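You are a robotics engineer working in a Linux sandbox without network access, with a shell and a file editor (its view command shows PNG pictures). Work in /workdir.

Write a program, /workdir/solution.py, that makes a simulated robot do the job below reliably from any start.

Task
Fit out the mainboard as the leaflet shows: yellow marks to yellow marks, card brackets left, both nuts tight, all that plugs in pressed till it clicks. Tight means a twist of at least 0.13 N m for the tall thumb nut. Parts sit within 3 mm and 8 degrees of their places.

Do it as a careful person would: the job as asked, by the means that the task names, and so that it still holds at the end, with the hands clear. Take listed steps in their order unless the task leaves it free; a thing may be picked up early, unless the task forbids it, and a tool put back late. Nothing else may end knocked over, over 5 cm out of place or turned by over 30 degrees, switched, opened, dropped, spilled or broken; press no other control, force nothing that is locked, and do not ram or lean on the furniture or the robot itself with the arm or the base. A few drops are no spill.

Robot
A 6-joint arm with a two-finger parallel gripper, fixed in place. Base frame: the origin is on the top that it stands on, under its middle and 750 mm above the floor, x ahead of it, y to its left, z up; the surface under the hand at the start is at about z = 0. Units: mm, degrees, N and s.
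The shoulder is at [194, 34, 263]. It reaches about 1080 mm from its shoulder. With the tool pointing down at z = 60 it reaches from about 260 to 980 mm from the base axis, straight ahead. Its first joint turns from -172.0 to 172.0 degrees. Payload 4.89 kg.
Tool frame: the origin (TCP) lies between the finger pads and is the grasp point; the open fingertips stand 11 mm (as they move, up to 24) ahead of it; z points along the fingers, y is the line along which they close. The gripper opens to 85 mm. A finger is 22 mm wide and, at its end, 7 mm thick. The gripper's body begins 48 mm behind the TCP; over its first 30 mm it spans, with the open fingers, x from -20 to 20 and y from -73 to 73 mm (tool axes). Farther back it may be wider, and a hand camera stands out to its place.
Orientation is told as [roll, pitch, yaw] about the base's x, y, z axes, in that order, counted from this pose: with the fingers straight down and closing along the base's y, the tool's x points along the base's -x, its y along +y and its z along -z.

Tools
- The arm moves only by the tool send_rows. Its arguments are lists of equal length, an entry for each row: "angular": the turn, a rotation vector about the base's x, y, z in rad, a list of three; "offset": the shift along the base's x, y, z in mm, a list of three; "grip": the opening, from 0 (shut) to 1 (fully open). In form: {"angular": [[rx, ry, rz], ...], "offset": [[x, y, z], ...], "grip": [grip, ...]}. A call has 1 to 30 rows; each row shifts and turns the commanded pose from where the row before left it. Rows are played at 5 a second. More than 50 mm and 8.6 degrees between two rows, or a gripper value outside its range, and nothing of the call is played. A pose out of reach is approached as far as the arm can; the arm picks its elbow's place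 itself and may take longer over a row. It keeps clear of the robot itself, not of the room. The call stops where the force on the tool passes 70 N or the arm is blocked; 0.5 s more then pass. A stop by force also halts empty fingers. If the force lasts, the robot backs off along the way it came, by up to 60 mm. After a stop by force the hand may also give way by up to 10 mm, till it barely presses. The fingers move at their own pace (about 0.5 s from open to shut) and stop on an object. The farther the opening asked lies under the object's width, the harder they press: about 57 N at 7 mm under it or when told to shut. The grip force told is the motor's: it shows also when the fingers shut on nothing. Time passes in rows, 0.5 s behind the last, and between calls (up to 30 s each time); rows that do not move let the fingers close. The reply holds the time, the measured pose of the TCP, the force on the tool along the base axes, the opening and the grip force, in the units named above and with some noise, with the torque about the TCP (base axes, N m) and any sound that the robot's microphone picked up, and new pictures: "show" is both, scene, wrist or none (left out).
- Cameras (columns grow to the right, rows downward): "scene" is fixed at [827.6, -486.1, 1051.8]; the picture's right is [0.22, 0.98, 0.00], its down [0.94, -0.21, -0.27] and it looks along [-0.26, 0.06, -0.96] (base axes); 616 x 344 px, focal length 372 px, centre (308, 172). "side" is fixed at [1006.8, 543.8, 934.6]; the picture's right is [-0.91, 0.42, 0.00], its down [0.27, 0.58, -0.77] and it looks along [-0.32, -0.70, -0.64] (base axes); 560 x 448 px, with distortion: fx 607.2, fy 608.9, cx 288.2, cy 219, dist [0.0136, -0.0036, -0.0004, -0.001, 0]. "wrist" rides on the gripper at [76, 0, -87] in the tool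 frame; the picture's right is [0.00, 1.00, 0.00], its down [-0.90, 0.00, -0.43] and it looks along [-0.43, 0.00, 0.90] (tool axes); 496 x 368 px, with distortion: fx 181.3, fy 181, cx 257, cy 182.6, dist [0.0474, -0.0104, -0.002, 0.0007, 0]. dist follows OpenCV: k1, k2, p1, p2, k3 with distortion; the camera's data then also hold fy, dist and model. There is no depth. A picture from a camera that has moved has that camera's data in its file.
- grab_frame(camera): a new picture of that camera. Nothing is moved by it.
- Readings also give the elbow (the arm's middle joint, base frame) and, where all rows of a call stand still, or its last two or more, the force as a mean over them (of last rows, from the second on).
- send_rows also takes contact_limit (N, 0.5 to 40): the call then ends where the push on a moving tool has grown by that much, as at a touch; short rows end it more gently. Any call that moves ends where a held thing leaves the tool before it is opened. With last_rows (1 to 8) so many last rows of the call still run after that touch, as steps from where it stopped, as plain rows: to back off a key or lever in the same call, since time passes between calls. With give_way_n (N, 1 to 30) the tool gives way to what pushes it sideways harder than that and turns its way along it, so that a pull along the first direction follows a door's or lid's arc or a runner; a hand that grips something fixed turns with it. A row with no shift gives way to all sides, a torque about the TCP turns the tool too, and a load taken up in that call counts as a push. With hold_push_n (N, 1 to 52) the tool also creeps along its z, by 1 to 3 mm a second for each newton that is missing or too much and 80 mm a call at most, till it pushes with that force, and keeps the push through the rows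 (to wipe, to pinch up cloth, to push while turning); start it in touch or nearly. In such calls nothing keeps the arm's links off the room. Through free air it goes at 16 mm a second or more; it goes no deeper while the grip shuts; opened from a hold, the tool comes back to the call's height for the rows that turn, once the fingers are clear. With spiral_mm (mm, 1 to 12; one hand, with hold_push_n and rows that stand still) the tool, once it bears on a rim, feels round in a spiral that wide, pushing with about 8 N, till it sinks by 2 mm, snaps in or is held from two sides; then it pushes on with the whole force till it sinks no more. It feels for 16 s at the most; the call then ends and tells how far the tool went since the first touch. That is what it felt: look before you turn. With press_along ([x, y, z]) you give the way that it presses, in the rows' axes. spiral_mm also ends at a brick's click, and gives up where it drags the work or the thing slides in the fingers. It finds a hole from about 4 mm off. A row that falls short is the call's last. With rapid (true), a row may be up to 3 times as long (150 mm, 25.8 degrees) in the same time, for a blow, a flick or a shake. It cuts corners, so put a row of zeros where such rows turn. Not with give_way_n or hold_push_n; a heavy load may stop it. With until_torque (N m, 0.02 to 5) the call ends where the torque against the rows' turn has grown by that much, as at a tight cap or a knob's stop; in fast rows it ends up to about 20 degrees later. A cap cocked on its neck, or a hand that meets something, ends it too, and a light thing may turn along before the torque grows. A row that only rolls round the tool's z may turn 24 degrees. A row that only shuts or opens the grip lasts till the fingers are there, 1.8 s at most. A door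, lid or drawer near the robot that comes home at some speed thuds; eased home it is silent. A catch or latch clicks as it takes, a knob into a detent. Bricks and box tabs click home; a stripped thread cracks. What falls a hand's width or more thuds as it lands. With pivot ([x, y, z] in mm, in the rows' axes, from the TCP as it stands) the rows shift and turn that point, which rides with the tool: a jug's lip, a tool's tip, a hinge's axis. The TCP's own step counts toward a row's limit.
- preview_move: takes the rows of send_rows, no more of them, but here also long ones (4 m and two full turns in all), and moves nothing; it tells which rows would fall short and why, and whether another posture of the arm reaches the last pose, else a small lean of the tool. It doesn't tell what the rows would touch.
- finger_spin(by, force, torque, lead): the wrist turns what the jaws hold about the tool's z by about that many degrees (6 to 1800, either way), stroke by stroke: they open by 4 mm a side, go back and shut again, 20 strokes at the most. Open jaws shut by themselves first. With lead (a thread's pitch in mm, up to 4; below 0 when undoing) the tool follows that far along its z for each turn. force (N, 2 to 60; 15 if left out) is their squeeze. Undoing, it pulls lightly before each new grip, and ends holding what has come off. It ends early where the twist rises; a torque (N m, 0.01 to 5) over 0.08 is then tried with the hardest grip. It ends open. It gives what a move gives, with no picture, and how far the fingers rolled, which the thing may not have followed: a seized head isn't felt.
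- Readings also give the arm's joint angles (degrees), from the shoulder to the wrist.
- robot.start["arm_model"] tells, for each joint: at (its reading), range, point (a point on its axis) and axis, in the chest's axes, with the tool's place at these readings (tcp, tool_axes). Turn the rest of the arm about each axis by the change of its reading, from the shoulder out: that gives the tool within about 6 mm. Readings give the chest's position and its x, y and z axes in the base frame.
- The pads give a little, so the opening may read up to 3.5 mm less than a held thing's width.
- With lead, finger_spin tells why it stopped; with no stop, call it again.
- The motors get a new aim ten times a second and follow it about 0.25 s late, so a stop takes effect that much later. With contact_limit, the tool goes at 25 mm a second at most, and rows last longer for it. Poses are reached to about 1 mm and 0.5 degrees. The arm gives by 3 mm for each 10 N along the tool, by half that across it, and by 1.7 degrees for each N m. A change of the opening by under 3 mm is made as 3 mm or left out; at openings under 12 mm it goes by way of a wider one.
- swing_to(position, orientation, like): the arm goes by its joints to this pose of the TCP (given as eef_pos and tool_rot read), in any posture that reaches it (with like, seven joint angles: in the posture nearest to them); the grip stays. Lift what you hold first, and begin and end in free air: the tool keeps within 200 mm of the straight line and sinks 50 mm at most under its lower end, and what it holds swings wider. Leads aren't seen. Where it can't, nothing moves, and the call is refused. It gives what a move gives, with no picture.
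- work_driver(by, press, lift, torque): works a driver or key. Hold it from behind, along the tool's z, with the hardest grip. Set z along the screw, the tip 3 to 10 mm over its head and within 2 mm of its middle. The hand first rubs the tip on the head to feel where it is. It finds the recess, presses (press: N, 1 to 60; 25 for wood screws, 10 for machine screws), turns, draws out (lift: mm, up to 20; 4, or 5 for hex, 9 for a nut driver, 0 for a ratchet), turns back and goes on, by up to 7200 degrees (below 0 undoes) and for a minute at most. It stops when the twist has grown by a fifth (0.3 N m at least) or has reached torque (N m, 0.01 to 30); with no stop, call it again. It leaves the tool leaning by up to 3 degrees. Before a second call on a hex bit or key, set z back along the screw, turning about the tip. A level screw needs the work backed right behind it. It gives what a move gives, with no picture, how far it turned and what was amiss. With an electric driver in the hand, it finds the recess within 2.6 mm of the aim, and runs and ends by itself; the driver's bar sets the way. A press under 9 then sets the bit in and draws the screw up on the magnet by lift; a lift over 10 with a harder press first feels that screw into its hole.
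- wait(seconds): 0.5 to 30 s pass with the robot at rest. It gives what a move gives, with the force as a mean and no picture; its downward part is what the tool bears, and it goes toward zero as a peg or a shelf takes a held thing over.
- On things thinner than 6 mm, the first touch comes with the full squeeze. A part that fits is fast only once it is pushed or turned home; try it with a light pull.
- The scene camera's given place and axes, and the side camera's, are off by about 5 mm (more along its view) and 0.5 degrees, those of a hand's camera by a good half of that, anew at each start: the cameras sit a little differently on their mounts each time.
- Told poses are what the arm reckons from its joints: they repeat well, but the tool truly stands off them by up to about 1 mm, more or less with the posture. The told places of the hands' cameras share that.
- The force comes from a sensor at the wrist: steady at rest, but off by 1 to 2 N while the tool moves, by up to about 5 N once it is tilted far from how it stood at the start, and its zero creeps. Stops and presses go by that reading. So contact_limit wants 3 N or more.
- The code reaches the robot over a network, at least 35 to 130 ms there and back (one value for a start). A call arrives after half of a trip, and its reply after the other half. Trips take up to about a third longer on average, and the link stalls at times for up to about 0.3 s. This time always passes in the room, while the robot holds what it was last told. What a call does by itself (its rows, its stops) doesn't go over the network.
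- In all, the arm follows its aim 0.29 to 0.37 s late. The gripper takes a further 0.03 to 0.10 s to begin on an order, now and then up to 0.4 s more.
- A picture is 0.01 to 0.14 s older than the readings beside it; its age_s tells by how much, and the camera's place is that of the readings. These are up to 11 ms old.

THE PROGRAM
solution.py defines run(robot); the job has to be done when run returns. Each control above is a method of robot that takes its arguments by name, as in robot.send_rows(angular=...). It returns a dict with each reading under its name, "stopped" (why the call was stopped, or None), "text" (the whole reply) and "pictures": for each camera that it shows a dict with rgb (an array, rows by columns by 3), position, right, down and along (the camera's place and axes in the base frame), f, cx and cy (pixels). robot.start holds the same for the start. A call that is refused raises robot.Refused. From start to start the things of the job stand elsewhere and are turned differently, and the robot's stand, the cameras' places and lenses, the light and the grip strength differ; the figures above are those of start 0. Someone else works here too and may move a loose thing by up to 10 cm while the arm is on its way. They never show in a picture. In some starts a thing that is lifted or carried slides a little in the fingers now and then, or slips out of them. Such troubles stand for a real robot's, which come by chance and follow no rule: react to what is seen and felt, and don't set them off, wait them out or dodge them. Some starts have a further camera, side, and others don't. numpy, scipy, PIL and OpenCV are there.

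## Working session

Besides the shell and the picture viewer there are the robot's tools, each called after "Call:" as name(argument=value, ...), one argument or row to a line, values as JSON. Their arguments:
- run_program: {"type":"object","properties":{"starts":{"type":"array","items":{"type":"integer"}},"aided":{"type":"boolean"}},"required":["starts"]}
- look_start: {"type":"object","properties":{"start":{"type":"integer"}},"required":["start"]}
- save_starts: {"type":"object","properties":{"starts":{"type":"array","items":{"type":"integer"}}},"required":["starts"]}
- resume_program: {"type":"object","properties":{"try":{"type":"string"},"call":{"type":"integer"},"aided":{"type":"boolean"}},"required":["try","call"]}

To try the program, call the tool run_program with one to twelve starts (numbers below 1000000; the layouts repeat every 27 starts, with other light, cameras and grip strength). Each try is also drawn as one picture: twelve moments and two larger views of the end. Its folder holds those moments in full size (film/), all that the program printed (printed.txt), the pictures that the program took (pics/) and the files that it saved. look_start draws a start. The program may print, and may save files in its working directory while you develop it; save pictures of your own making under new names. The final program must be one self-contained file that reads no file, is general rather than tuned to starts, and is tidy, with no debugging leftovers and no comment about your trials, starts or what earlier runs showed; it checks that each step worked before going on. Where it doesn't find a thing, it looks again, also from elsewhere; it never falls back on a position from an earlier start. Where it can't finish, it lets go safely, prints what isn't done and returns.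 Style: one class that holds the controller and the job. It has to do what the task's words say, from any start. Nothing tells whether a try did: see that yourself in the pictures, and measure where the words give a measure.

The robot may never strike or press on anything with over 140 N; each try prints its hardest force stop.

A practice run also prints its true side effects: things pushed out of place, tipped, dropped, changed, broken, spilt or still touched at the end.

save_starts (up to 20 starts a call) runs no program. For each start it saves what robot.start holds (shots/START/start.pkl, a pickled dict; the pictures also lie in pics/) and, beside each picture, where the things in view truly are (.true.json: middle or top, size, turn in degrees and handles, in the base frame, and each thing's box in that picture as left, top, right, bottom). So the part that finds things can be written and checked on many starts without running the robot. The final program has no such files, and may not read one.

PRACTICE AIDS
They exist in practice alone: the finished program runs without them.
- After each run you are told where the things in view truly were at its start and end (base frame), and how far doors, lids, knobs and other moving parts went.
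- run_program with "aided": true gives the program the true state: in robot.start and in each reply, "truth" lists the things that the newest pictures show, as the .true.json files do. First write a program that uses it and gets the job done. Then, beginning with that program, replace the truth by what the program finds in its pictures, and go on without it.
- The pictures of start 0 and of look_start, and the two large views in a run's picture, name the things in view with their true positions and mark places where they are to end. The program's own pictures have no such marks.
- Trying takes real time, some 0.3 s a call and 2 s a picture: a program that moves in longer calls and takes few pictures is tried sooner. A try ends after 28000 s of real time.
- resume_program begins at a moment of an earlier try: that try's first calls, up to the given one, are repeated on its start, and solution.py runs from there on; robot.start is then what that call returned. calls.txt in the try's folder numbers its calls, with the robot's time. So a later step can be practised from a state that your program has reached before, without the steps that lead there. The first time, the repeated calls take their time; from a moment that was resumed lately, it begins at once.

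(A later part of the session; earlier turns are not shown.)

```bash
cd /workdir; cat src/e_motion.py src/f_seeing.py
```

```text
# ---------------------------------------------------------------- the controller and the job

COMPLIANCE = 0.3
THREAD_PITCH = 0.8
NUT_TORQUE = 0.2
ATTEMPTS = 10


class Setback(Exception):
    """A step did not go as planned."""


class MainboardJob:
    """Drives the arm, keeps track of what lies where, and works through the leaflet."""

    def __init__(self, robot):
        self.robot = robot
        self.base = np.add(robot.start["chest position"], robot.start["arm_model"]["point"][0])
        self.opening = FULL_OPENING
        self.mount = np.eye(4)
        self.gain = np.ones(3)
        self.mat = shift(z=MAT_THICKNESS)
        self.board = Record(model=BOARD, pose=None)
        self.bare_board = None
        self.fixtures = []
        self.parts = []
        self.held = None
        self.clicked = False
        self.note(robot.start)
        self.aim, self.tare = self.tool, self.force

    # ------------------------------------------------------------ moving

    def note(self, reading):
        self.tool = shift(*reading["eef_pos"]) @ turn("xyz", reading["tool_rot"]) @ aimed(0)
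        self.width = reading["grip_width"]
        self.force = np.array(reading["wrist_force"])
        self.clicked |= any(sound in str(reading.get("heard")) for sound in ("snap", "click"))
        return reading

    def follow(self, poses, rest=0, show="none", **options):
        """Sends the tool through the poses, a row for each, and ends at the first stop.

        The arm misses each aim by a little. Its aim is reckoned from the rows sent and drawn only
        slowly toward the readings, so that one miss is not added to the next.
        """
        poses = [self.aim] + list(poses)
        steps = [difference(a, b) for a, b in zip(poses, poses[1:])] + [np.zeros(6)] * rest
        for first in range(0, len(steps), 30):
            rows = np.array(steps[first:first + 30])
            reading = self.note(self.robot.send_rows(
                angular=np.radians(rows[:, 3:]).tolist(), offset=rows[:, :3].tolist(),
                grip=[self.opening / FULL_OPENING] * len(rows),
                show=show if first + 30 >= len(steps) else "none", **options))
            if reading["stopped"]:
                break
        miss = difference(poses[-1], self.tool)
        astray = reading["stopped"] or length(miss[:3]) > 1.3 or length(miss[3:]) > 1
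        self.aim = self.tool if astray else nudged(poses[-1], 0.3 * miss)
        return reading

    def line(self, start, end, pace=45.0, behind=0.0):
        """Poses on the way from start to end, turning the way round that the last joint allows.

        What goes in a straight line is the point that far behind the TCP.
        """
        first, last = posture(self.base, start), posture(self.base, end)
        spin = np.r_[np.zeros(5), (last.swing - last.roll) - (first.swing - first.roll)]
        start, end = start @ shift(z=-behind), end @ shift(z=-behind)
        rest = difference(start, nudged(end, -spin))
        for count in counting(int(max(length(rest[:3]) / pace, abs(spin[5]) / 8.2)) + 1):
            poses = [nudged(nudged(start, rest * k / count), spin * k / count) @ shift(z=behind)
                     for k in range(count + 1)]
            rows = np.array([difference(a, b) for a, b in zip(poses, poses[1:])])
            if length(rows[:, :3]).max() <= pace and length(rows[:, 3:]).max() <= 8.2:
                return poses[1:]

    def glide(self, goal, pace=45.0, **options):
        return self.follow(self.line(self.aim, goal, pace), **options)

    def move(self, poses, **options):
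        """Follows poses on which nothing should stop the arm."""
        reading = self.follow(poses, **options)
        if reading["stopped"]:
            raise Setback(reading["stopped"])
        return reading

    def set_opening(self, opening):
        self.opening = float(np.clip(opening, 0, FULL_OPENING))
        self.follow([], rest=2)

    def lower(self, way, force):
        """Goes straight down by feel, and tells whether something was met on the way."""
        return bool(self.glide(shift(z=-way) @ self.aim, 2.0, contact_limit=force)["stopped"])

    def push(self, force, rows=5, **options):
        """Presses straight down with a force, and then eases off."""
        self.follow([], rest=rows, hold_push_n=float(np.clip(force + self.tare[2], 1, 52)),
                    press_along=[0, 0, -1], **options)
        if (load := self.force[2] - self.tare[2]) > 3:
            self.aim = shift(z=-COMPLIANCE * load) @ self.tool
            self.glide(self.tool)

    def gaps(self, points, skip=None, reach=30.0):
        """The distance from each point to the table or to the nearest thing on it."""
        least = points[:, 2] - (self.mat[2, 3] - MAT_THICKNESS)
        for thing in self.fixtures + self.parts:
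            if thing is not skip and thing is not self.held and thing.pose is not None:
                local = carry(inverse(thing.pose), points)
                model = thing.model
                near = (np.abs(local - model.middle) < model.half + reach).all(1)
                if near.any():
                    least[near] = np.minimum(least[near], distance(model.solids, local[near]))
        return least

    def room_for(self, tool, opening, skip=None, spare=13, reach=18.0):
        """The clearance of hand and arm with the tool at a pose, if the arm can get there."""
        arm = posture(self.base, tool)
        if arm.spare < spare:
            return -np.inf
        return min(self.gaps(carry(tool, hand(round(opening)).skin), skip, reach).min(),
                   self.gaps(arm.spine, reach=50 + reach).min() - 50)

    def is_open(self, path):
        """Whether the hand, with what it holds, passes along the poses well clear of everything."""
        for tool in path:
            if self.room_for(tool, self.opening, spare=4) < 12:
                return False
            if self.held:
                load = carry(tool @ self.held.in_hand, self.held.model.skin)
                if self.gaps(load, reach=13).min() < 12:
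                    return False
        return True

    def travel(self, goal, show="none"):
        """Goes up, over and down to a pose in free air, no higher than it has to."""
        start, pace = self.aim, 30 if self.held else 45
        if self.is_open(self.line(start, goal, 15, HAND_LENGTH)):
            return self.move(self.line(start, goal, pace, HAND_LENGTH), rest=1, show=show)
        for height in max(start[2, 3], goal[2, 3]) + np.r_[0, 15, 30, 50, 80, 120, 170, 230, 300]:
            first, last = self.lifted(start, height), self.lifted(goal, height)
            if self.is_open([first] + self.line(first, last, 15, HAND_LENGTH)):
                return self.move(self.line(start, first, pace) + [first]
                                 + self.line(first, last, pace, HAND_LENGTH) + [last]
                                 + self.line(last, goal, pace), rest=1, show=show)
        raise Setback("no free way there")

    def lifted(self, tool, height):
        """The pose raised to a height, and drawn in as far as the arm needs for that."""
        raised = shift(z=height - tool[2, 3]) @ tool
        inward = unit((self.base - tool[:3, 3]) * (1, 1, 0))
        for way in range(0, 200, 10):
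            if posture(self.base, shift(*inward * way) @ raised).spare > 8:
                return shift(*inward * way) @ raised
        return raised

    def way_out(self, tool, opening):
        """Where the open fingers go to get clear from a pose: upward, or else back along the tool."""
        ways = [[backed_off(tool, axis, way) for way in np.linspace(HOVER / 4, HOVER, 4)]
                for axis in (UP, -tool[:3, 2])]
        rooms = [min(self.room_for(pose, opening, spare=4) for pose in way) for way in ways]
        return ways[int(rooms[0] < min(rooms[1], 2.5))][-1]

    # ------------------------------------------------------------ looking

    def look_from(self, tool):
        """A picture from the hand camera, with the tool at rest at a pose."""
        view = make_view(self.travel(tool, show="wrist")["pictures"]["wrist"], self.gain)
        view.told, view.tool = view.pose, self.tool
        view.pose = view.told @ self.mount
        view.blockers = [Record(model=hand(round(self.width)), pose=self.tool)]
        return view

    def look_at(self, point, height, slant=0.0, yaw=None, sideways=0.0):
        """Looks at a point from a height above it, slanting that far off the vertical."""
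        yaw = heading(-self.tool[:3, 0]) if yaw is None else yaw
        choices = [(abs(swing) / 60 + abs(tilt) / 10 + rise / 25, swing, tilt, rise)
                   for swing in range(-180, 180, 30) for tilt in (0, 12, -12, 24, -24, 36)
                   for rise in (0, 25, 50, 100)]
        for _, swing, tilt, rise in sorted(choices):
            tool = aimed(yaw + swing, tilt)
            aside = np.tan(np.radians(np.clip(slant, tilt - 8, tilt + 34)))
            eye = point + (height + rise) * carry(turn("z", yaw + swing), (-aside, sideways, 1))
            tool[:3, 3] = eye - carry(tool, CAMERA_SPOT)
            if self.room_for(tool, self.opening) > 14:
                return self.look_from(tool)
        raise Setback("no place to look from")

    def others(self, part=None):
        """Everything but the part that may stand in the way of a look."""
        return [thing for thing in self.fixtures + self.parts
                if thing is not part and thing.pose is not None and thing.model is not LEAFLET_SPACE]

    def furnish(self, mat):
        self.mat = mat
        self.fixtures = ([Record(model=LEAFLET_SPACE, pose=mat @ LEAFLET_FOOT), self.board]
                         + [Record(model=model, pose=mat) for model in [MAT] + HOLDERS])

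    def find_mat(self):
        """Finds the mat roughly with the fixed camera, or else by looking all round."""
        self.glide(self.lifted(self.tool, 380))
        view = make_view(self.robot.start["pictures"]["scene"])
        for bearing in (0, -45, 45, 90, None):
            found = match(view, BENCH, UP * MAT_THICKNESS, 950, 12)
            if found.score > 0.55:
                return self.furnish(found.pose)
            if bearing is not None:
                view = self.look_from(turn("z", bearing) @ shift(560, 0, 480) @ aimed(180, -25))
        raise Setback("the mat was not found")

    def find_board(self):
        """Finds the holders and the board from high up, and takes the mat's blue as a colour gauge."""
        for x, y in ((0, -40), (150, -120), (-150, 0)):
            view = self.look_at(carry(self.mat, (x, y, 0)), 450, 10, heading(-self.mat[:3, 1]))
            gain = COLOURS["mat"] / np.median(sample(view.image, project(view, carry(
                self.mat, [(x, y, 0) for x in (-430, -180, 180, 420) for y in range(-200, 140, 20)]))), 0)
            self.gain, view.image = self.gain * gain, np.float32(view.image * gain)
            turns = [turn("z", yaw) for yaw in (0, -1.5, 1.5)]
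            doubt = [4, 4, 0.01, 0.01, 0.01, 1]
            slabs = search([view], SLABS, [self.mat @ t for t in turns], lattice(40, 3), doubt)
            rough = match(view, BOARD, carry(slabs.pose, UP * CARD_LEVEL), 160, 4).pose
            turns += [turn("z", yaw) @ t for yaw in (90, 180, 270) for t in turns]
            board = search([view], BOARD, [rough @ t for t in turns], lattice(14, 2), doubt)
            if min(slabs.merit, board.merit) > 0.3:
                self.board.pose = board.pose
                return self.furnish(slabs.pose)
        raise Setback("the board was not found")

    def feel_level(self):
        """Touches a bare spot of the board to learn how high everything lies."""
        spot = carry(self.board.pose, (0, -80, fingertip(0)))
        self.opening = 0.0
        self.travel(shift(*spot + 14 * UP) @ aimed(heading(-self.tool[:3, 0])))
        if not self.lower(22, 4):
            raise Setback("the board was not felt")
        error = shift(z=self.tool[2, 3] - spot[2])
        self.glide(shift(z=40) @ self.aim)
        self.board.pose = error @ self.board.pose
        self.furnish(error @ self.mat)

    def survey(self):
        """Pictures of the whole mat, from a height that clears all that may be on it."""
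        self.opening = FULL_OPENING
        return [self.look_at(carry(self.mat, (x, y, 0)), 250, 0, heading(-self.mat[:3, 1]))
                for number, x in enumerate((470, 290, 110, -120, -330))
                for y in (125, -65, -255)[::1 if number % 2 else -1]]

    def get_bearings(self):
        self.find_mat()
        self.find_board()
        self.feel_level()
        self.opening = FULL_OPENING
        middle = self.board.pose[:3, 3]
        around = [self.look_at(middle, 165, 12, heading(self.mat[:3, 0]) - yaw)
                  for yaw in (0, 90, 180, 270)]
        views = self.survey()
        found = calibrate(around + nearest(views, middle, 4), self.board.pose)
        if found.score < 0.4:
            raise Setback("the hand camera could not be calibrated")
        self.mount, self.board.pose = found.mount, found.pose
        for view in around + views:
            view.pose = view.told @ self.mount
        self.furnish(fit_edges(views, SLABS, self.mat, [4, 4, 0.01, 0.01, 0.01, 1], (5, 3, 2)).pose)
        self.bare_board = odd_map(views, self.mat, self.board.pose, self.others()).on_board
        self.parts = [Record(kind=kind, model=kind.model, pose=self.mat @ home if kind.homes else None,
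                             seat=None, last_seen=None, retreats=0)
                      for kind in LEAFLET_ORDER for home in kind.homes or kind.seats]
        self.take_stock(views)

    def take_stock(self, views):
        """Checks that the loose parts lie where expected, and looks for those that don't."""
        loose = [part for part in self.parts if part.seat is None]
        for part in loose:
            if part.pose is not None and (near := nearest(views, centre(part), 3)):
                fit = search(near, part.model, [part.pose], lattice(6, 1.5), [2, 2, 1, 2, 2, 3],
                             self.others(part))
                part.pose = keep_roll(part, fit.pose) if fit.merit > SURE else None
        for kind in sorted(LEAFLET_ORDER, key=lambda kind: -kind.model.radius):
            if lost := [part for part in loose if part.kind is kind and part.pose is None]:
                self.look_for(lost, views)

    def find_again(self, part):
        """Looks for a part that has gone astray: around where it was last seen, and then all over."""
        self.opening = FULL_OPENING
        if (spot := part.last_seen) is not None:
            part.last_seen, ground = None, spot * (1, 1, 0) + UP * self.mat[2, 3]
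            views = [self.look_at(ground, 215, slant, sideways=sideways)
                     for slant, sideways in ((-8, 0.3), (22, 0.3), (22, -0.3), (-8, -0.3))]
            self.look_for([part], views)
        if part.pose is None:
            self.take_stock(self.survey())
        if part.pose is None:
            raise Setback("it was not found")

    def look_for(self, lost, views):
        """Searches the views for parts of one kind, wherever they show something unknown."""
        kind, others = lost[0].kind, self.others()
        reach = min(4 + 0.4 * kind.model.radius, 24)
        odd = odd_map(views, self.mat, self.board.pose, others)
        fits = []
        for spot in odd_spots(odd, self.bare_board, kind.model.radius)[:14]:
            near = nearest(views, spot, 3)
            if near and sum(fit.merit > SURE + 0.1 for fit in fits) < len(lost):
                shifts = lattice(reach, 2, self.levels(spot, reach + kind.model.radius / 2))
                fit = search(near, kind.model, resting_poses(kind, spot), shifts, LOOSE, others, 6)
                if fit.merit > SURE - 0.1 and self.rests(kind, fit.pose):
                    fits.append(fit)
        for fit in sorted(fits, key=lambda fit: -fit.merit)[:len(lost) + 3]:
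            if lost and self.rests(kind, fit.pose) and self.inspect(lost[-1], fit.pose):
                lost.pop()

    def levels(self, spot, reach):
        """The heights over a spot at which there is something for a part to lie on."""
        heights = np.arange(-8, 80, 1.0)
        columns = spot + lattice(reach, reach / 8)[:, None] + heights[:, None] * UP
        solid = self.gaps(columns.reshape(-1, 3), reach=1).reshape(-1, len(heights)) < 0.5
        tops = np.where(solid, heights, heights[0]).max(1)
        found = []
        while len(tops) and len(found) < 4:
            values, counts = np.unique(tops, return_counts=True)
            found.append(values[counts.argmax()])
            tops = tops[np.abs(tops - found[-1]) > 3.5]
        return found

    def rests(self, kind, pose, skip=None):
        """Whether a part would neither hover nor stick in anything."""
        places = [self.board.pose @ seat for seat in kind.seats] + [self.mat @ h for h in kind.homes]
        if any(self.overlaps(kind.model, pose, part) for part in self.parts if part is not skip):
            return False
        if lean(pose) < 12 and any(length(pose[:2, 3] - spot[:2, 3]) < 4 for spot in places):
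            return True
        points = carry(pose, kind.model.skin)
        return self.gaps(points + 3.5 * UP, skip).min() > -1.8 and self.gaps(points, skip).min() < 3.5

    def overlaps(self, model, pose, part):
        return (part.pose is not None and part is not self.held
                and length(centre(part) - carry(pose, model.middle)) < model.radius + part.model.radius
                and parting(model, part.model, inverse(pose) @ part.pose) < -3.6)

    def inspect(self, part, pose, known=False):
        """Looks closely at where a part seems to lie, and tells whether it does.

        known: it was put there, so that its turn about its own axis is no question.
        """
        part.pose, kind, model = pose, part.kind, part.model
        middle = centre(part)
        self.opening = FULL_OPENING
        views = [self.look_at(middle, 135 + model.radius / 2, slant, sideways=sideways)
                 for slant, sideways in ((0, 0.45), (28, 0), (0, -0.45))]
        others = self.others(part)
        rolls = np.arange(0, 360 / max(kind.ways, 1), 15 if kind.play else 90)
        poses = [pose @ turn("z", roll) for roll in (rolls if kind.ways and not known else [0])]
        fit = search(views, model, poses, lattice(4, 1, (-2, 0, 2)), LOOSE, others, len(poses))
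        if known and kind.play:
            fit.pose = keep_roll(part, fit.pose, True)
        if fit.merit < SURE + 0.1 or not known and lean(fit.pose) > 135:
            foot = middle * (1, 1, 0) + UP * carry(pose, model.corners)[:, 2].min()
            afresh = search(views, model, resting_poses(kind, foot),
                            lattice(10, 1.5, (-3, 0, 3)), LOOSE, others, 6)
            fit = max(fit, afresh, key=lambda fit: fit.rank - 0.03 * (fit is afresh))
        found = fit.merit > SURE and self.rests(kind, fit.pose, part)
        part.pose, part.last_seen = upright(kind, fit.pose) if found else None, middle
        return found

    def board_in(self, view):
        """Where the board lies as one picture shows it, which cancels that picture's own error."""
        parts = [part for part in self.parts if part.pose is not None]
        fit = fit_edges([view], BOARD, self.board.pose, [1.5, 1.5, 0.3, 0.1, 0.1, 0.4], (4, 2, 1.5), parts)
        if fit.score < 0.4:
            raise Setback("the board is not where it was")
        return fit.pose

    def look_in_hand(self, tool):
        """Measures, from a pose, how the held part sits in the fingers, and returns the view."""
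        part, view = self.held, self.look_from(tool)
        axes, others = self.tool[:3, :3], self.others(part)
        pose, spread = self.tool @ part.in_hand, np.kron(np.eye(2), axes)
        fit = search([view], part.model, [pose], lattice(0, 1), spread * [0.5, 0.25, 0.3, 0.3, 1, 0.5],
                     others)
        swung = [nudged(pose, np.r_[0, 0, 0, angle * axes[:, 1]], carry(self.tool, 12 * UP))
                 for angle in range(-15, 16, 5)]
        slid = search([view], part.model, swung, lattice(8, 0.8)[:, [0, 2, 1]] @ axes.T,
                      spread * [1, 0.25, 1, 0.3, 3, 0.5], others)
        if slid.merit > fit.merit + 0.06:
            fit = slid
        part.pose = pose
        part.pose = keep_roll(part, fit.pose)
        part.in_hand = inverse(self.tool) @ part.pose
        return view

    def sits(self, part):
        """Looks whether a part is in the seat that it was put in."""
        self.opening = FULL_OPENING
        view = self.look_at(centre(part), 130 + part.model.radius / 2, 15)
        seat = self.board_in(view) @ part.seat
        fit = search([view], part.model, [seat], lattice(3, 0.75), [1.5, 1.5, 0.5, 2, 2, 3],
                     self.others(part))
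        if fit.score > 0.45 and is_at(part.kind, fit.pose, seat, 1.2, 3):
            return True
        return self.inspect(part, seat, known=True) and is_at(part.kind, part.pose, seat, 2, 5)
```

```bash
cd /workdir; cat src/g_handling.py hook.py x4.py; cat lg.py sf.py
```

```text
    # ------------------------------------------------------------ planning

    def room_around(self, tool, width, part):
        """The clearance of the fingers beside a part, both open and shut."""
        return min(self.room_for(tool, opening, part, reach=6)
                   for opening in (width, width + 2 * FINGER_GAP))

    def grips(self, part, pose, purpose):
        """Ways to take a part that lies at a pose, to mount, stand, lay or merely turn it."""
        gap, up = part.kind.gap, pose[2, :3]
        for grip in pinches(part.kind, up, purpose):
            for rise in (0.1, 0.4, 1, 2, 3, None):
                tool = pose @ grip.pose
                room = self.room_around(tool, grip.width, part)
                if rise is None or not -12 < room < gap:
                    break
                grip.pose = backed_off(grip.pose, up, gap - room + rise)
            area = pad_area(part.model, grip.pose, grip.width) if room >= gap else 0
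            if (area > 3.5 and posture(self.base, shift(z=HOVER) @ tool).spare > 8
                    and parting(part.model, hand(round(grip.width + 2 * FINGER_GAP)), grip.pose) > 1.5):
                swing = abs(posture(self.base, tool).roll - posture(self.base, self.tool).roll)
                grip.merit += min(room, 4) + 1.5 * np.log(min(area, 100)) - swing / 400
                yield grip

    def best_plan(self, part, grips, goals, then=()):
        """The best pair of a grip and one of the goals, as poses of the part, that go with it.

        then: purposes for one of which the part can be taken again from there.
        """
        best = None
        for grip in sorted(grips, key=lambda grip: -grip.merit):
            for goal in goals(grip):
                if best and best.merit >= grip.merit + goal.merit - 0.05:
                    break
                tool = goal.pose @ grip.pose
                room = self.room_around(tool, grip.width, part)
                merit = grip.merit + goal.merit + min(room - goal.room, 0)
                if (room > 0.4 and posture(self.base, shift(z=HOVER) @ tool).spare > 8
                        and abs(posture(self.base, tool).roll) < goal.roll
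                        and (best is None or merit > best.merit)
                        and (not then or any(any(self.grips(part, goal.pose, p)) for p in then))):
                    best = Record(grip=grip, goal=goal, merit=merit)
        return best

    def vacant(self, places):
        """Those of the places where no part is."""
        taken = [part.pose[:3, 3] for part in self.parts if part.pose is not None]
        return [spot for spot in places if all(length(spot[:3, 3] - other) > 5 for other in taken)]

    def plan_mounting(self, part):
        kind = part.kind
        taken = [other.seat for other in self.parts if other.kind is kind and other.seat is not None]
        seat = next(seat for seat in kind.seats
                    if all(length(seat[:3, 3] - other[:3, 3]) > 5 for other in taken))
        goals = [Record(pose=shift(z=kind.proud) @ self.board.pose @ seat @ spin, seat=seat @ spin,
                        merit=0, room=4, roll=100 if kind is NUT else 160) for spin in spins(kind)]
        return self.best_plan(part, self.grips(part, part.pose, "mount"), lambda grip: goals)

    def plan_setting_down(self, part, grips, then=()):
        """A plan to leave the part in its holder or on a free spot of the mat."""
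        kind, model = part.kind, part.model
        homes = [Record(pose=home @ spin, seat=None, slot=True, merit=0, room=4, roll=160)
                 for home in self.vacant([self.mat @ home for home in kind.homes])
                 for spin in spins(kind)]
        grid = np.stack(np.meshgrid(np.arange(-450, 451, 5), np.arange(-230, 151, 5), [0]), -1)[:, :, 0]
        grid = carry(self.mat, grid)
        low, high = (5 * ndimage.distance_transform_edt(np.pad(self.gaps(
            grid.reshape(-1, 3) + z * UP, part, 12).reshape(grid.shape[:2]) > 8.5, 1))[1:-1, 1:-1]
                     for z in (9, 32))
        merits = np.minimum(high, 110) / 35 + np.minimum(low, 60) / 40 - length(grid - centre(part)) / 250
        merits[low < min(model.radius, 40) + 12] = -np.inf
        spots = []
        while len(spots) < 8 and np.isfinite(merits.max()):
            index = np.unravel_index(merits.argmax(), merits.shape)
            spots.append((merits[index], grid[index]))
            merits[length(grid - grid[index]) < 35] = -np.inf

        def goals(grip):
            if kind.bladed and grip.top[2] > 0.9:
                return homes
            level = np.eye(4)
            level[:3, :3] = Rotation.align_vectors([UP], [grip.top])[0].as_matrix()
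            level = level @ shift(*-model.middle)
            lowest = min(carry(level, model.corners)[:, 2].min(),
                         carry(level @ grip.pose, finger_corners(grip.width))[:, 2].min() - 1)
            poses = [(merit, place(*spot - lowest * UP, yaw) @ level)
                     for merit, spot in spots for yaw in range(0, 360, 30)]
            return (Record(pose=pose, seat=None, slot=False, merit=merit, room=1, roll=160)
                    for merit, pose in poses
                    if self.gaps(carry(pose, model.corners) + 6 * UP, part, 8).min() > 5.5)

        return self.best_plan(part, sorted(grips, key=lambda grip: -grip.merit)[:12], goals, then)

    def plan_for(self, part):
        """The next move for a part: into its seat if it can be, else a step toward that."""
        plan = self.plan_mounting(part)
        for purpose, *then in (("stand", "mount"), ("lay", "stand"), ("turn", "stand", "lay")):
            plan = plan or self.plan_setting_down(part, self.grips(part, part.pose, purpose), then)
        if plan is None:
            raise Setback("there is no way to take it")
        return plan

    # ------------------------------------------------------------ handling

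    def pick(self, part, grip):
        """Takes a part, after a last look at it from between the fingers."""
        narrow = min(grip.width + 2 * FINGER_GAP, FULL_OPENING)
        self.opening = min(narrow + 22, FULL_OPENING)
        approach = inverse(part.pose) @ self.way_out(part.pose @ grip.pose, narrow)
        fit = search([self.look_from(part.pose @ approach)], part.model, [part.pose], lattice(2, 0.5),
                     [1, 1, 0.3, 0.5, 0.5, 1.5], self.others(part))
        if fit.merit < SURE - 0.05:
            self.inspect(part, part.pose)
            raise Setback("it is not where it was")
        part.pose = keep_roll(part, fit.pose, bool(part.kind.play))
        above, tool = part.pose @ approach, part.pose @ grip.pose
        self.opening = narrow
        self.follow([above] * 3 + self.line(above, tool, 4.5), contact_limit=6)
        if length(self.tool[:3, 3] - tool[:3, 3]) > 2.2:
            self.glide(above)
            self.inspect(part, part.pose)
            raise Setback("the fingers met something")
        self.set_opening(grip.width - 9)
        self.held, part.width = part, grip.width
        miss, closing = difference(grip.pose, inverse(part.pose) @ self.tool), grip.pose[:3, 1]
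        miss = np.r_[miss[:3] - closing * (miss[:3] @ closing), closing * (miss[3:] @ closing)]
        part.in_hand = inverse(nudged(grip.pose, miss))
        if not self.holds(part):
            raise Setback("the grip has the wrong width")
        self.move(self.line(self.aim, shift(z=HOVER) @ self.aim, 12))

    def holds(self, part):
        return -3.5 < self.width - part.width < 2.5

    def release(self):
        """Opens the fingers and draws them clear."""
        part = self.held
        part.pose = self.tool @ part.in_hand
        self.set_opening(max(part.width, self.width) + 2 * FINGER_GAP)
        self.held = None
        self.move(self.line(self.aim, self.way_out(self.aim, self.opening), 10))

    def set_down(self, part, goal):
        if goal.slot:
            self.insert(part, goal.pose, mouth=8, inside=3)
        else:
            self.look_in_hand(shift(z=18) @ goal.pose @ inverse(part.in_hand))
            self.move(self.line(self.aim, shift(z=6) @ goal.pose @ inverse(part.in_hand), 10))
            self.lower(7.5, 3.5)
        self.release()
        if not self.inspect(part, part.pose, known=True):
            raise Setback("it did not stay where it was put")

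    def insert(self, part, place, mouth, inside):
        """Lowers the held part into a place by sight and feel, and gives its height over that."""
        def height():
            return (self.tool @ part.in_hand)[2, 3] - place[2, 3]

        on_board = inverse(self.board.pose) @ place
        for attempt in (0, 1, -1, 2, -2)[:5 if part.kind.play else 3]:
            view = self.look_in_hand(shift(z=mouth + 13) @ place @ inverse(part.in_hand))
            self.tare = self.force
            if np.abs(on_board[:2, 3]).max() < BOARD.half[0]:
                place = self.board_in(view) @ on_board
            self.line_up(part, shift(z=mouth + 3) @ place @ turn("z", attempt * part.kind.play))
            for _ in range(3):
                self.lower(height() + 4, 4)
                before = height()
                if before > inside and not self.clicked and before < mouth + 3:
                    self.push(9, spiral_mm=3 + abs(attempt))
                if not self.holds(part):
                    raise Setback("it left the fingers")
                if height() < inside or self.clicked:
                    return height()
                if height() > before - 1:
                    break
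            self.move(self.line(self.aim, shift(z=mouth + 13 - height()) @ self.aim, 10))
        raise Setback("it would not go in")

    def line_up(self, part, goal):
        """Brings the held part to a pose, anew while it stands off it to the side."""
        tool = goal @ inverse(part.in_hand)
        self.move(self.line(self.aim, tool, 10))
        for _ in range(3):
            if length((self.tool @ part.in_hand - goal)[:2, 3]) > 0.35:
                self.move([shift(2, 2, 1) @ tool, tool])

    def mount_part(self, part, seat):
        kind, self.clicked = part.kind, False
        self.insert(part, self.board.pose @ seat, kind.mouth, kind.inside)
        if kind is NUT:
            self.tighten()
        elif kind.clicks and kind is not CELL and not self.clicked:
            self.push(30, 6)
        self.release()
        part.pose = self.board.pose @ seat
        if kind.clicks and not self.clicked:
            self.press_home(part)
        part.seat = seat
        seated = self.sits(part)
        part.seat = seat if seated and (self.clicked or not kind.clicks) else None
        if part.seat is None:
            raise Setback("it is not home")
        part.pose = self.board.pose @ seat

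    def tighten(self):
        for _ in range(3):
            reading = self.note(self.robot.finger_spin(by=1800, force=15, torque=NUT_TORQUE,
                                                       lead=THREAD_PITCH))
            self.aim = self.tool
            if "torque" in str(reading["stopped"]):
                return
        raise Setback("it did not get tight")

    def press_home(self, part):
        """Presses on the middle of a part with the fingers shut."""
        kind = part.kind
        top = max(solid.middle[2] + solid.half[2] for solid in part.model.solids
                  if (np.abs(solid.middle) < solid.half)[:2].all())
        tools = [part.pose @ shift(z=top + fingertip(0)) @ aimed(yaw) for yaw in range(0, 360, 90)]
        along = np.argmax(part.model.half[:2])

        def merit(tool):
            swing = abs(posture(self.base, tool).roll - posture(self.base, self.tool).roll)
            crosswise = kind.bladed * abs(tool[:3, 1] @ part.pose[:3, along])
            return min(self.room_for(tool, 0, part), 2) + crosswise - swing / 400

        self.opening = 0.0
        self.travel(shift(z=kind.mouth + 13) @ max(tools, key=merit))
        self.tare = self.force
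        if self.lower(kind.mouth + 17, 4):
            for force in (25, 50):
                if not self.clicked:
                    self.push(force, 7)
        self.move(self.line(self.aim, shift(z=HOVER) @ self.aim))

    def let_go(self):
        """After a setback: puts down whatever is still in the fingers, and gets the hand clear."""
        part = self.held
        if part and self.holds(part):
            self.glide(self.lifted(self.aim, self.aim[2, 3] + 20), 10)
            part.pose = self.tool @ part.in_hand
            top = UP if lean(part.pose) < 30 else part.pose[2, :3]
            grip = Record(pose=inverse(part.in_hand), width=part.width, top=top, merit=0)
            if part.retreats < 2 and (plan := self.plan_setting_down(part, [grip])):
                part.retreats += 1
                return self.set_down(part, plan.goal)
            self.lower(200, 4)
            self.release()
        elif part:
            self.held, part.pose = None, self.tool @ part.in_hand
            self.set_opening(part.width + 2 * FINGER_GAP)
        if part:
            part.pose, part.last_seen = None, centre(part)
        self.glide(self.lifted(self.aim, max(self.aim[2, 3], self.mat[2, 3] + 130)), 20)

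    # ------------------------------------------------------------ the job

    def advance(self, part):
        """Takes a part one move nearer to its seat."""
        if part.pose is None:
            self.find_again(part)
        plan = self.plan_for(part)
        self.pick(part, plan.grip)
        part.retreats = 0
        if plan.goal.seat is None:
            self.set_down(part, plan.goal)
        else:
            self.mount_part(part, plan.goal.seat)

    def install(self, part):
        """Mounts a part, starting over from where it lies after each setback."""
        trouble = None
        for _ in range(2 * ATTEMPTS):
            try:
                if trouble:
                    self.let_go()
                trouble = None
                self.advance(part)
            except (Setback, self.robot.Refused) as setback:
                trouble = setback
            if part.seat is not None:
                return
        raise Setback(f"the {part.kind.name} could not be fitted: {trouble}")

    def work(self):
        try:
            self.get_bearings()
            for part in self.parts:
                self.install(part)
        except (Setback, self.robot.Refused) as setback:
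            left = [part.kind.name for part in self.parts if part.seat is None]
            print(f"Stopped, as {setback}. Not fitted: {', '.join(left) or 'any of the parts'}.")
        if self.held:
            self.lower(200, 4)
            self.set_opening(self.width + 2 * FINGER_GAP)
        self.glide(self.lifted(self.aim, max(self.aim[2, 3], 260)))


def run(robot):
    MainboardJob(robot).work()
# dev only: records views, logs fits and stops, keeps the job's state for resuming
import pickle, time, json, os, traceback
VIEWS=[]; T0=time.time(); LOGF=open('log.txt','w'); CALLS=[0]; CLOCK=[0]; JOB=[None]
def L(*a):
    print(f'[{CALLS[0]} {CLOCK[0]:.0f}s]',*a,file=LOGF,flush=True)
def desc(T): return f"{np.round(T[:3,3],2)} yaw {heading(T[:3,0]):.1f} lean {lean(T):.1f}"
def dd(a,b): return np.round(difference(a,b),2).tolist()
np.set_printoptions(suppress=True,linewidth=200)
def mname(m): return ([k.name for k in LEAFLET_ORDER if k.model is m]+['board' if m is BOARD else 'other'])[0]
def rel():
    j=JOB[0]; P=getattr(j,'_place',None)
    if P is None or not j.held: return ''
    d=difference(P,j.tool@j.held.in_hand); return f'REL {d[:3].round(2)} {d[3:].round(1)}'
class Spy:
    def __init__(s,r): s.r=r; s.start=r.start; s.Refused=r.Refused; s.truth=r.start.get('truth')
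    def __getattr__(s,n):
        def call(**k):
            CALLS[0]+=1
            try: r=getattr(s.r,n)(**k)
            except s.Refused as e: L('REFUSED',n,e); raise
            CLOCK[0]=r.get('clock',0)
            o={a:b for a,b in k.items() if a not in('angular','offset','grip','show','press_along')}
            extra={a:b for a,b in r.items() if a not in s.start and a not in('stopped','text','pictures','truth')}
            if 'eef_pos' in r and (o or r.get('stopped') or extra):
                JOB[0].note(r); L('  ',n if n!='send_rows' else '',o,'->',r.get('stopped'),rel() or r['eef_pos'],'F',r['wrist_force'],'T',r['ft_torque'],'w',r['grip_width'],extra or '')
                if n=='finger_spin': L(r['text'][:600].replace('\n',' | '))
            if r.get('truth'): s.truth=r['truth']
            s.last=r
            return r
        return call
_look=MainboardJob.look_from
def _hooked(self,tool):
    v=_look(self,tool); VIEWS.append(dict(tag=getattr(self,'tag',''),told=v.told,pose=v.pose,tool=v.tool,width=self.width,focal=v.focal,centre=v.centre,distortion=v.distortion,image=cv2.imencode('.png',np.clip(v.image,0,255).astype(np.uint8))[1],call=CALLS[0],poses=[p.pose for p in self.parts],board=self.board.pose,mat=self.mat,truth=self.robot.truth)); v.number=len(VIEWS)-1
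    return v
MainboardJob.look_from=_hooked
FITS=[]; DEPTH=[0]
_search,_fit=search,fit_edges
def _logfit(w,views,model,start,f):
    ns=[getattr(v,'number',-1) for v in views]; FITS.append(dict(kind=mname(model),views=ns,pose=f.pose,start=start,score=f.score,merit=getattr(f,'merit',None),who=w))
    L('    ',w,len(FITS)-1,mname(model),'v',ns[:4],f'score {f.score:.2f} seen {f.seen:.0f}',f'merit {f.merit:.2f} e{f.edges:.2f} c{f.colours:.2f}' if hasattr(f,'merit') else '',dd(start@shift(*model.middle),f.pose@shift(*model.middle)),f'lean {lean(f.pose):.1f}')
def search(views,model,poses,*a,**k):
    DEPTH[0]+=1
    try: f=_search(views,model,poses,*a,**k)
    finally: DEPTH[0]-=1
    if not DEPTH[0]: _logfit('search',views,model,poses[0],f)
    return f
def fit_edges(views,model,pose,*a,**k):
    f=_fit(views,model,pose,*a,**k)
    if not DEPTH[0]: _logfit('fit',views,model,pose,f)
    return f
_cal=calibrate
def calibrate(*a):
    DEPTH[0]+=1; c=_cal(*a); DEPTH[0]-=1; L('calibrated',round(c.score,2),dd(np.eye(4),c.mount),desc(c.pose)); return c
def _trace(name,show,after=None):
    f=getattr(MainboardJob,name)
    def g(self,*a,**k):
        if show: L('>',name,show(self,*a,**k))
        r=f(self,*a,**k)
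        if after: L('<',name,after(self,r,*a,**k))
        return r
    setattr(MainboardJob,name,g)
def tru(j,p):
    t=[t for t in j.robot.truth or [] if t['name']==p.kind.name]
    if not t or p.pose is None: return ''
    t=min(t,key=lambda t:length(t['centre']-centre(p))); return f"TRUE-EST {(t['centre']-centre(p)).round(1)} tilt {t['tilt']} yaw {t['yaw']} (est {heading(p.pose[:3,0]):.0f})"
def _ins(j,p,P,*a,**k): j._place=P; return f'{a} {k}'
def _rel(j): s=rel(); j._place=None; return s+f' w {j.width}'
_trace('pick',lambda j,p,g:f'{p.kind.name} at {carry(inverse(j.mat),centre(p)).round(1)} lean {lean(p.pose):.0f} tilt {180-lean(p.pose@g.pose):.0f} area {pad_area(p.model,g.pose,g.width)}',lambda j,r,p,g:f'w {j.width} of {g.width} {tru(j,p)}')
_trace('set_down',lambda j,p,g:f'at {carry(inverse(j.mat),g.pose[:3,3]).round(1)} lean {lean(g.pose):.0f} w {j.width}')
_trace('mount_part',lambda j,p,s:f'tilt {180-lean(j.board.pose@s@inverse(p.in_hand)):.0f} w {j.width}')
_trace('insert',_ins); _trace('release',_rel); _trace('press_home',lambda j,p:f'seat z {p.pose[2,3]:.2f} top+tip {p.pose[2,3]+p.model.corners[:,2].max()+fingertip(0):.2f}')
_trace('line_up',None,lambda j,r,p,g:rel()); _trace('let_go',lambda j:f'held {j.held and j.held.kind.name} w {j.width}'); _trace('find_again',lambda j,p:p.kind.name)
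_trace('sits',None,lambda j,r,p:f'{r} clicked {j.clicked} {tru(j,p)}')
_trace('inspect',lambda j,p,P,known=False:f'{p.kind.name} at {carry(inverse(j.mat)@P,p.model.middle).round(1)} lean {lean(P):.0f} known {known}',lambda j,r,p,*a,**k:f'{r} '+(f'lean {lean(p.pose):.0f} '+tru(j,p) if r else ''))
_init=Setback.__init__
def _sb(self,*a): L('SETBACK',*a); _init(self,*a)
Setback.__init__=_sb
_ji=MainboardJob.__init__
def _jinit(self,robot): JOB[0]=self; _ji(self,Spy(robot))
MainboardJob.__init__=_jinit
def save_state(j):
    d={k:v for k,v in j.__dict__.items() if k not in('robot','parts','fixtures','board','held','tool','width','force')}
    d['_parts']=[{k:v for k,v in p.__dict__.items() if k not in('kind','model')}|{'name':p.kind.name} for p in j.parts]; d['_board']=j.board.pose
    d['_held']=[k for k,p in enumerate(j.parts) if p is j.held]
    os.makedirs('states',exist_ok=True); pickle.dump(d,open(f'states/{CALLS[0]}.pkl','wb')); L('STATE',CALLS[0],f'wall {time.time()-T0:.0f}s cpu {time.process_time():.0f}s')
def load_state(j,f):
    d=pickle.load(open(f,'rb')); K={k.name:k for k in LEAFLET_ORDER}; CALLS[0]=int(os.path.basename(f)[:-4])
    j.parts=[Record(kind=K[p['name']],model=K[p['name']].model,**{k:v for k,v in p.items() if k!='name'}) for p in d.pop('_parts')]; j.board.pose=d.pop('_board')
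    for k in d.pop('_held'): j.held=j.parts[k]
    j.__dict__.update(d); j.furnish(j.mat)
def save_views(extra=None):
    pickle.dump(dict(views=VIEWS,extra=extra,fits=FITS),open('views.pkl','wb'))
ATTEMPTS=2
def run(robot):
    j=MainboardJob(robot)
    try:
        j.get_bearings(); save_state(j)
        for p in j.parts: L('STOCK',p.kind.name,None if p.pose is None else desc(inverse(j.mat)@p.pose))
        for p in j.parts:
            L('=====',p.kind.name)
            try: j.install(p)
            except Setback as e:
                print('FAILED',e)
                try: j.let_go()
                except Setback: pass
            save_state(j); save_views()
        j.glide(j.lifted(j.aim,260))
    except Exception: L(traceback.format_exc()); print(traceback.format_exc()[-600:])
    save_views()
"lg.py RUNGLOB PATTERN [level]: compact log of the sections whose title matches; level 0 key lines, 1 with fits, 2 all"
import sys,re,glob
lev=int(sys.argv[3]) if len(sys.argv)>3 else 1; lim=int(sys.argv[4]) if len(sys.argv)>4 else 10**6
def short(l):
    l=re.sub(r""",? ?'stopped in row \d+': .*$""",'',l.rstrip()); l=re.sub(r"'the tool went since the first touch': \[[^\]]*\],?",'',l)
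    l=re.sub(r"""\{?,? ?"joints allow a turn[^\]]*\]\}?""",'',l); l=re.sub(r"\{?'mean force': \[[^\]]*\],?",'',l)
    l=re.sub(r"stopped in row (\d+): the force on the tool changed.*?got",r'TOUCH',l); l=re.sub(r"stopped in row \d+: it sank and bears.*?measured one",'SANK',l)
    l=re.sub(r"; the commanded pose.*?(measured one|tool got)",'',l); l=l.replace("'contact_limit'",'cl').replace("'hold_push_n'",'push').replace("'spiral_mm'",'sp').replace('-> None','').replace("'heard'",'HEARD')
    l=re.sub(r' T \[[^\]]*\]','',l); l=re.sub(r'(\d\.\d)\d+(?=[ ,\]}])',r'\1',l) if 'score' not in l else re.sub(r'\[[^\]v]*,[^\]]*,[^\]]*,[^\]]*,[^\]]*,[^\]]*\]',lambda m:re.sub(r'(\d\.\d)\d+',r'\1',m.group(0)),l)
    l=re.sub(r'^\[(\d+) \d+s\]',r'\1',l); l=re.sub(r' +',' ',l).replace(', ',',').replace('[ ','[').replace(' ]',']').replace('score ','s').replace('merit ','m').replace('seen ','n').replace('search ','#')
    l=l.replace('{cl: 4} -> TOUCH','touch').replace('REL ','').replace('known True','K').replace('known False','').replace('TRUE-EST','TE').replace('-0.0','0').replace('-0. ','0 ').replace('0.0','0').replace('clicked','cl')
    return l.rstrip(' ,}')
for f in sorted(glob.glob(f'/workdir/runs/{sys.argv[1]}/log.txt')):
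    on=sys.argv[2]=='start'; print('#####',f.split('/')[-2]); n=0
    for l in open(f):
        if '=====' in l: on=re.search(sys.argv[2],l.split('=====')[1]) is not None; n=0
        if not on: continue
        if lev<2 and (re.search(r'\]\s+\{\} -> None',l) and 'heard' not in l or 'STATE' in l or '> insert' in l or re.search(r'fit \d+ board',l) or '< pick' in l or '> release' in l or '> let_go' in l or '> mount_part' in l or ("{'contact_limit': 6} -> None" in l)): continue
        if lev<1 and re.search(r'\]\s+(search|fit) \d',l): continue
        n+=1
        if n<=lim: print(short(l)[:200])
"sf.py out cols run:fit[,fit..] ... : overlay of fits (magenta = fitted, red = start with suffix s, none with suffix n)"
from dev import *
import dev
ims=[]
for a in sys.argv[3:]:
    d,ks=a.split(':'); d=glob.glob(f'runs/{d}')[0][5:]; V,x=load(d); F=dev.FITS
    for k in ks.split(','):
        vi=0
        if '.' in k: k,vi=k.split('.'); vi=int(vi)
        mode=k[-1] if k[-1] in 'sn' else ''; f=F[int(k.rstrip('sn'))]; m=([q.model for q in LEAFLET_ORDER if q.name==f['kind']]+[BOARD])[0]; v=V[f['views'][vi]]
        P=f['start'] if mode=='s' else f['pose']
        ims.append(label(overlay(v,[] if mode=='n' else [(m,P)],carry(f['start'] if mode else P,m.middle),m.radius*1.3+5,size=int(1280/int(sys.argv[2]))),f"{d[4:]} {k} {f['score']:.2f}"))
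grid(ims,int(sys.argv[2]),f'v/{sys.argv[1]}.png')
```

```bash
cd /workdir; ls runs; grep -n "left the tool\|left the fingers\|SETBACK" runs/013_*/log.txt | cut -c1-220 | sed 's/runs\/013_//' | awk -F'SETBACK' '{print}' | grep -v "would not go in\|not where it was" | head -70
```

```text
002_start1
004_start0
005_start6
006_start6
007_start6
008_start1
008_start10
008_start3
009_start0
009_start12
009_start13
009_start14
009_start17
009_start20
009_start25
009_start31
009_start34
009_start5
010_start0
010_start6
011_start6
012_start6
013_start1
013_start10
013_start16
013_start17
start1/log.txt:298:[137 331s] SETBACK it is not home
start1/log.txt:390:[183 440s] SETBACK it did not stay where it was put
start1/log.txt:391:[183 440s] SETBACK the spacer could not be fitted: it did not stay where it was put
start1/log.txt:477:[221 522s]     {} -> stopped in row 3: the held thing left the tool; the commanded pose is now the measured one [732.2, -459.6, 75.2] F [-0.5, 0.4, 0.0] T [-0.05, -0.06, -0.02] w 47.2 {"joints
start1/log.txt:478:[221 522s] SETBACK stopped in row 3: the held thing left the tool; the commanded pose is now the measured one
start1/log.txt:629:[293 704s] SETBACK it did not get tight
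start1/log.txt:695:[325 794s] SETBACK it did not get tight
start1/log.txt:696:[325 794s] SETBACK the thumb nut could not be fitted: it did not get tight
start1/log.txt:935:[465 1212s] SETBACK the memory stick could not be fitted: None
start1/log.txt:1225:[635 1713s] SETBACK the grip has the wrong width
start1/log.txt:1260:[647 1745s] SETBACK the grip has the wrong width
start1/log.txt:1387:[686 1880s] SETBACK it was not found
start1/log.txt:1478:[718 1971s] SETBACK it was not found
start1/log.txt:1479:[718 1971s] SETBACK the coin cell could not be fitted: it was not found
start1/log.txt:1694:[834 2218s]     {} -> stopped in row 23: the held thing left the tool; the commanded pose is now the measured one [729.0, -11.6, 75.6] F [-0.4, 1.5, 1.6] T [-0.05, -0.26, 0.19] w 5.2 {"joints
start1/log.txt:1695:[834 2218s] SETBACK stopped in row 23: the held thing left the tool; the commanded pose is now the measured one
start1/log.txt:1747:[861 2272s] SETBACK it is not home
start1/log.txt:1763:[869 2289s] SETBACK there is no way to take it
start1/log.txt:1766:[870 2294s] SETBACK there is no way to take it
start1/log.txt:1767:[870 2294s] SETBACK the beeper could not be fitted: there is no way to take it
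start1/log.txt:2005:[1011 2650s] SETBACK the network card could not be fitted: None
start10/log.txt:165:[60 160s] SETBACK it is not home
start10/log.txt:429:[184 707s] SETBACK it is not home
start10/log.txt:473:[209 750s] SETBACK it is not home
start10/log.txt:652:[301 930s] SETBACK the grip has the wrong width
start10/log.txt:725:[328 997s] SETBACK it was not found
start10/log.txt:790:[351 1050s] SETBACK it was not found
start10/log.txt:890:[389 1130s] SETBACK it was not found
start10/log.txt:891:[389 1130s] SETBACK the coin cell could not be fitted: it was not found
start10/log.txt:962:[423 1191s] SETBACK it is not home
start10/log.txt:989:[431 1220s] SETBACK there is no way to take it
start10/log.txt:992:[432 1239s] SETBACK there is no way to take it
start10/log.txt:995:[433 1257s] SETBACK there is no way to take it
start10/log.txt:996:[433 1257s] SETBACK the boot stick could not be fitted: there is no way to take it
start10/log.txt:1065:[469 1344s] SETBACK it is not home
start10/log.txt:1137:[506 1414s] SETBACK it did not stay where it was put
start10/log.txt:1161:[519 1439s]     {} -> stopped in row 11: the held thing left the tool; the commanded pose is now the measured one REL [ 22.51 112.57  48.63] [ 0.4 -0.2 25. ] F [1.3, 0.9, 0.1] T [-0.12, 0.2,
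start10/log.txt:1162:[519 1439s] SETBACK stopped in row 11: the held thing left the tool; the commanded pose is now the measured one
start10/log.txt:1217:[549 1491s] SETBACK it is not home
start10/log.txt:1314:[581 1595s] SETBACK it was not found
start10/log.txt:1315:[581 1595s] SETBACK the beeper could not be fitted: it was not found
start10/log.txt:1426:[642 1714s] SETBACK it is not home
start10/log.txt:1460:[660 1748s] SETBACK it is not home
start10/log.txt:1494:[678 1782s] SETBACK it is not home
start10/log.txt:1526:[694 1813s] SETBACK it is not home
start10/log.txt:1527:[694 1813s] SETBACK the network card could not be fitted: it is not home
start16/log.txt:565:[256 884s] SETBACK it is not home
start16/log.txt:608:[280 928s] SETBACK it is not home
start16/log.txt:649:[302 966s] SETBACK it is not home
start16/log.txt:684:[321 1002s] SETBACK it is not home
start16/log.txt:685:[321 1002s] SETBACK the coin cell could not be fitted: it is not home
start16/log.txt:757:[356 1065s] SETBACK it is not home
start16/log.txt:848:[397 1157s] SETBACK it is not home
start16/log.txt:901:[418 1218s] SETBACK the boot stick could not be fitted: None
start16/log.txt:994:[469 1311s] SETBACK it is not home
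start16/log.txt:1038:[493 1356s] SETBACK it is not home
start16/log.txt:1039:[493 1356s] SETBACK the power switch could not be fitted: it is not home
start16/log.txt:1125:[537 1442s] SETBACK it is not home
start16/log.txt:1151:[551 1474s] SETBACK the beeper could not be fitted: None
start17/log.txt:562:[255 896s] SETBACK the grip has the wrong width
start17/log.txt:628:[279 951s] SETBACK it was not found
start17/log.txt:686:[299 1003s] SETBACK it was not found
start17/log.txt:726:[315 1044s] SETBACK it was not found
start17/log.txt:727:[315 1044s] SETBACK the coin cell could not be fitted: it was not found
start17/log.txt:854:[380 1196s] SETBACK it is not home
start17/log.txt:1001:[447 1354s] SETBACK it is not home
start17/log.txt:1098:[479 1468s] SETBACK it was not found
start17/log.txt:1202:[514 1589s] SETBACK it was not found
start17/log.txt:1203:[514 1589s] SETBACK the beeper could not be fitted: it was not found
start17/log.txt:1398:[608 1886s] SETBACK it did not stay where it was put
```

```bash
cd /workdir; cat dev.py; cat t15.py; for s in 1 10 16 17; do grep STATE runs/013_start$s/log.txt | awk '{printf "%s %s | ", $1,$2}'; echo; tail -1 runs/013_start$s/log.txt; done
```

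```text
"offline helpers on top of src/"
import glob, pickle, sys, time
exec(compile(''.join(open(f).read() for f in sorted(glob.glob('/workdir/src/*.py'))),'/workdir/solution.py','exec'))
mkview=make_view
def overlay(view,items,t=None,half=None,size=480,gamma=.8,others=()):
    if t is None: m,P=items[0]; t=carry(P,m.middle); half=half or m.radius*1.15+3
    t=np.array(t,float)
    uv=project(view,t); d=(t-view.pose[:3,3])@view.pose[:3,2]; s=size/(2*half*view.focal[0]/d)
    M=np.array([[s,0,size/2-s*uv[0]],[0,s,size/2-s*uv[1]]])
    im=cv2.warpAffine(view.image,M,(size,size),flags=cv2.INTER_CUBIC); im=(255*(np.clip(im,0,255)/255)**gamma).astype(np.uint8)
    for k,(m,P) in enumerate(items):
        e=visible_edges(view,m,P,others)
        for q in project(view,carry(P,e[:,:3])):
            q=(q-uv)*s+size/2
            if np.abs(q).max()<5000: cv2.circle(im,(int(q[0]*8),int(q[1]*8)),10 if size>300 else 6,[(255,0,255),(255,0,0),(0,255,255)][k%3],-1,cv2.LINE_AA,3)
    return im
def grid(ims,n,name):
    ims=list(ims)
    while len(ims)%n: ims.append(ims[0]*0)
    cv2.imwrite(name,np.vstack([np.hstack(ims[i:i+n]) for i in range(0,len(ims),n)])[...,::-1])
def label(im,t,y=16):
    im=np.ascontiguousarray(im); cv2.putText(im,str(t),(4,y),0,.5,(0,0,0),3); cv2.putText(im,str(t),(4,y),0,.5,(255,255,0),1); return im
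def desc(T): 
    return f"{np.round(T[:3,3],2)} yaw {heading(T[:3,0]):.1f} lean {lean(T):.1f}"
def load(d):
    o=pickle.load(open(f'/workdir/runs/{d}/views.pkl','rb')); V=[]
    for n,v in enumerate(o['views']):
        r=Record(**v); r.image=cv2.imdecode(r.image,1).astype(np.float32); r.blockers=[Record(model=hand(round(r.width)),pose=r.tool)]; r.number=n; r.cache={}; V.append(r)
    globals()['FITS']=o.get('fits'); return V,o['extra']
u8=lambda v:np.clip(v.image,0,255).astype(np.uint8)
SURVEYS=['008_start1','008_start3','008_start10']+[f'009_start{s}' for s in (0,5,12,13,17,20,25,31,34,14)]
T=lambda m,p:Record(model=m,pose=p)

def ortho(v,P,x0,x1,y0,y1,z,res=.25,tick=10):
    g=np.stack(np.meshgrid(np.arange(x0,x1,res),np.arange(y1,y0,-res),[float(z)]),-1)[:,:,0]
    im=np.clip(sample(v.image,project(v,carry(P,g)),cv2.INTER_CUBIC),0,255); im=np.ascontiguousarray((255*(im/255)**.8).astype(np.uint8))
    for x in np.arange(np.ceil(x0/tick)*tick,x1,tick):
        c=int((x-x0)/res); cv2.line(im,(c,0),(c,6),(255,0,255)); cv2.putText(im,f'{x:.0f}',(c-10,18),0,.33,(255,0,255))
    for y in np.arange(np.ceil(y0/tick)*tick,y1,tick):
        c=int((y1-y)/res); cv2.line(im,(0,c),(6,c),(255,0,255)); cv2.putText(im,f'{y:.0f}',(8,c+4),0,.33,(255,0,255))
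    return im
from dev import *
import dev
for d in ['013_start1','013_start10','013_start16','013_start17']:
    V,x=load(d); F=dev.FITS; print(d)
    for k,(a,b) in enumerate(zip(F,F[1:])):
        if a['who']=='search' and b['who']=='search' and a['views']==b['views'] and len(a['views'])==1 and a['kind']==b['kind'] and V[a['views'][0]].width<80:
            v=V[a['views'][0]]; K=[q for q in LEAFLET_ORDER if q.name==a['kind']][0]; c=shift(*K.model.middle); Ti=inverse(v.tool)
            da=difference(Ti@a['start']@c,Ti@a['pose']@c); db=difference(Ti@a['start']@c,Ti@b['pose']@c)
            took=b['merit']>a['merit']+.06
            if took or b['score']>a['score']+.04 or a['score']<.55: print(f"{k} v{a['views'][0]} {a['kind'][:8]} {a['score']:.2f} {da[[0,2]].round(1)} | {b['score']:.2f} {db[[0,2,4]].round(1)}",'TOOK' if took else '')
[45 121s] | [88 215s] | [184 441s] | [194 465s] | [205 489s] | [241 559s] | [261 599s] | [327 797s] | [338 825s] | [358 869s] | [466 1213s] | [552 1462s] | [632 1699s] | [719 1973s] | [774 2074s] | [788 2106s] | [829 2202s] | [871 2298s] | [895 2362s] | [914 2403s] | [1012 2652s] | 
[1013 2653s]     {} -> None [785.8, 57.0, 260.3] F [-1.3, 0.8, -0.6] T [-0.13, -0.23, -0.03] w 84.8 {"joints allow a turn about the tool's z of": [270.0, -70.0]}
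[45 132s] | [73 189s] | [83 212s] | [96 244s] | [106 265s] | [119 290s] | [132 453s] | [158 659s] | [236 795s] | [257 838s] | [271 867s] | [283 890s] | [298 918s] | [390 1131s] | [405 1158s] | [434 1276s] | [494 1388s] | [582 1597s] | [604 1637s] | [625 1678s] | [695 1814s] | 
[696 1816s]     {} -> None [626.1, -475.0, 259.5] F [1.1, 1.3, 0.3] T [-0.15, 0.14, -0.03] w 85.1 {"joints allow a turn about the tool's z of": [40.0, -300.0]}
[45 120s] | [63 166s] | [82 214s] | [92 240s] | [103 264s] | [113 285s] | [138 477s] | [166 682s] | [179 712s] | [196 757s] | [210 787s] | [222 810s] | [236 844s] | [322 1004s] | [336 1030s] | [419 1219s] | [494 1358s] | [552 1476s] | [575 1534s] | [597 1575s] | [616 1614s] | 
[617 1616s]     {} -> None [676.6, -476.2, 260.8] F [0.3, 0.0, 0.0] T [-0.02, 0.09, -0.03] w 84.6 {"joints allow a turn about the tool's z of": [40.0, -300.0]}
[48 130s] | [58 153s] | [77 192s] | [100 255s] | [113 280s] | [123 302s] | [150 513s] | [176 715s] | [192 751s] | [213 801s] | [226 827s] | [239 852s] | [252 883s] | [316 1048s] | [329 1077s] | [342 1115s] | [398 1247s] | [515 1594s] | [537 1638s] | [651 2043s] | [671 2085s] | 
[672 2087s]     {} -> None [643.5, -527.3, 260.1] F [0.0, -1.5, -1.2] T [0.22, -0.01, 0.0] w 84.8 {"joints allow a turn about the tool's z of": [220.0, -120.0]}
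```

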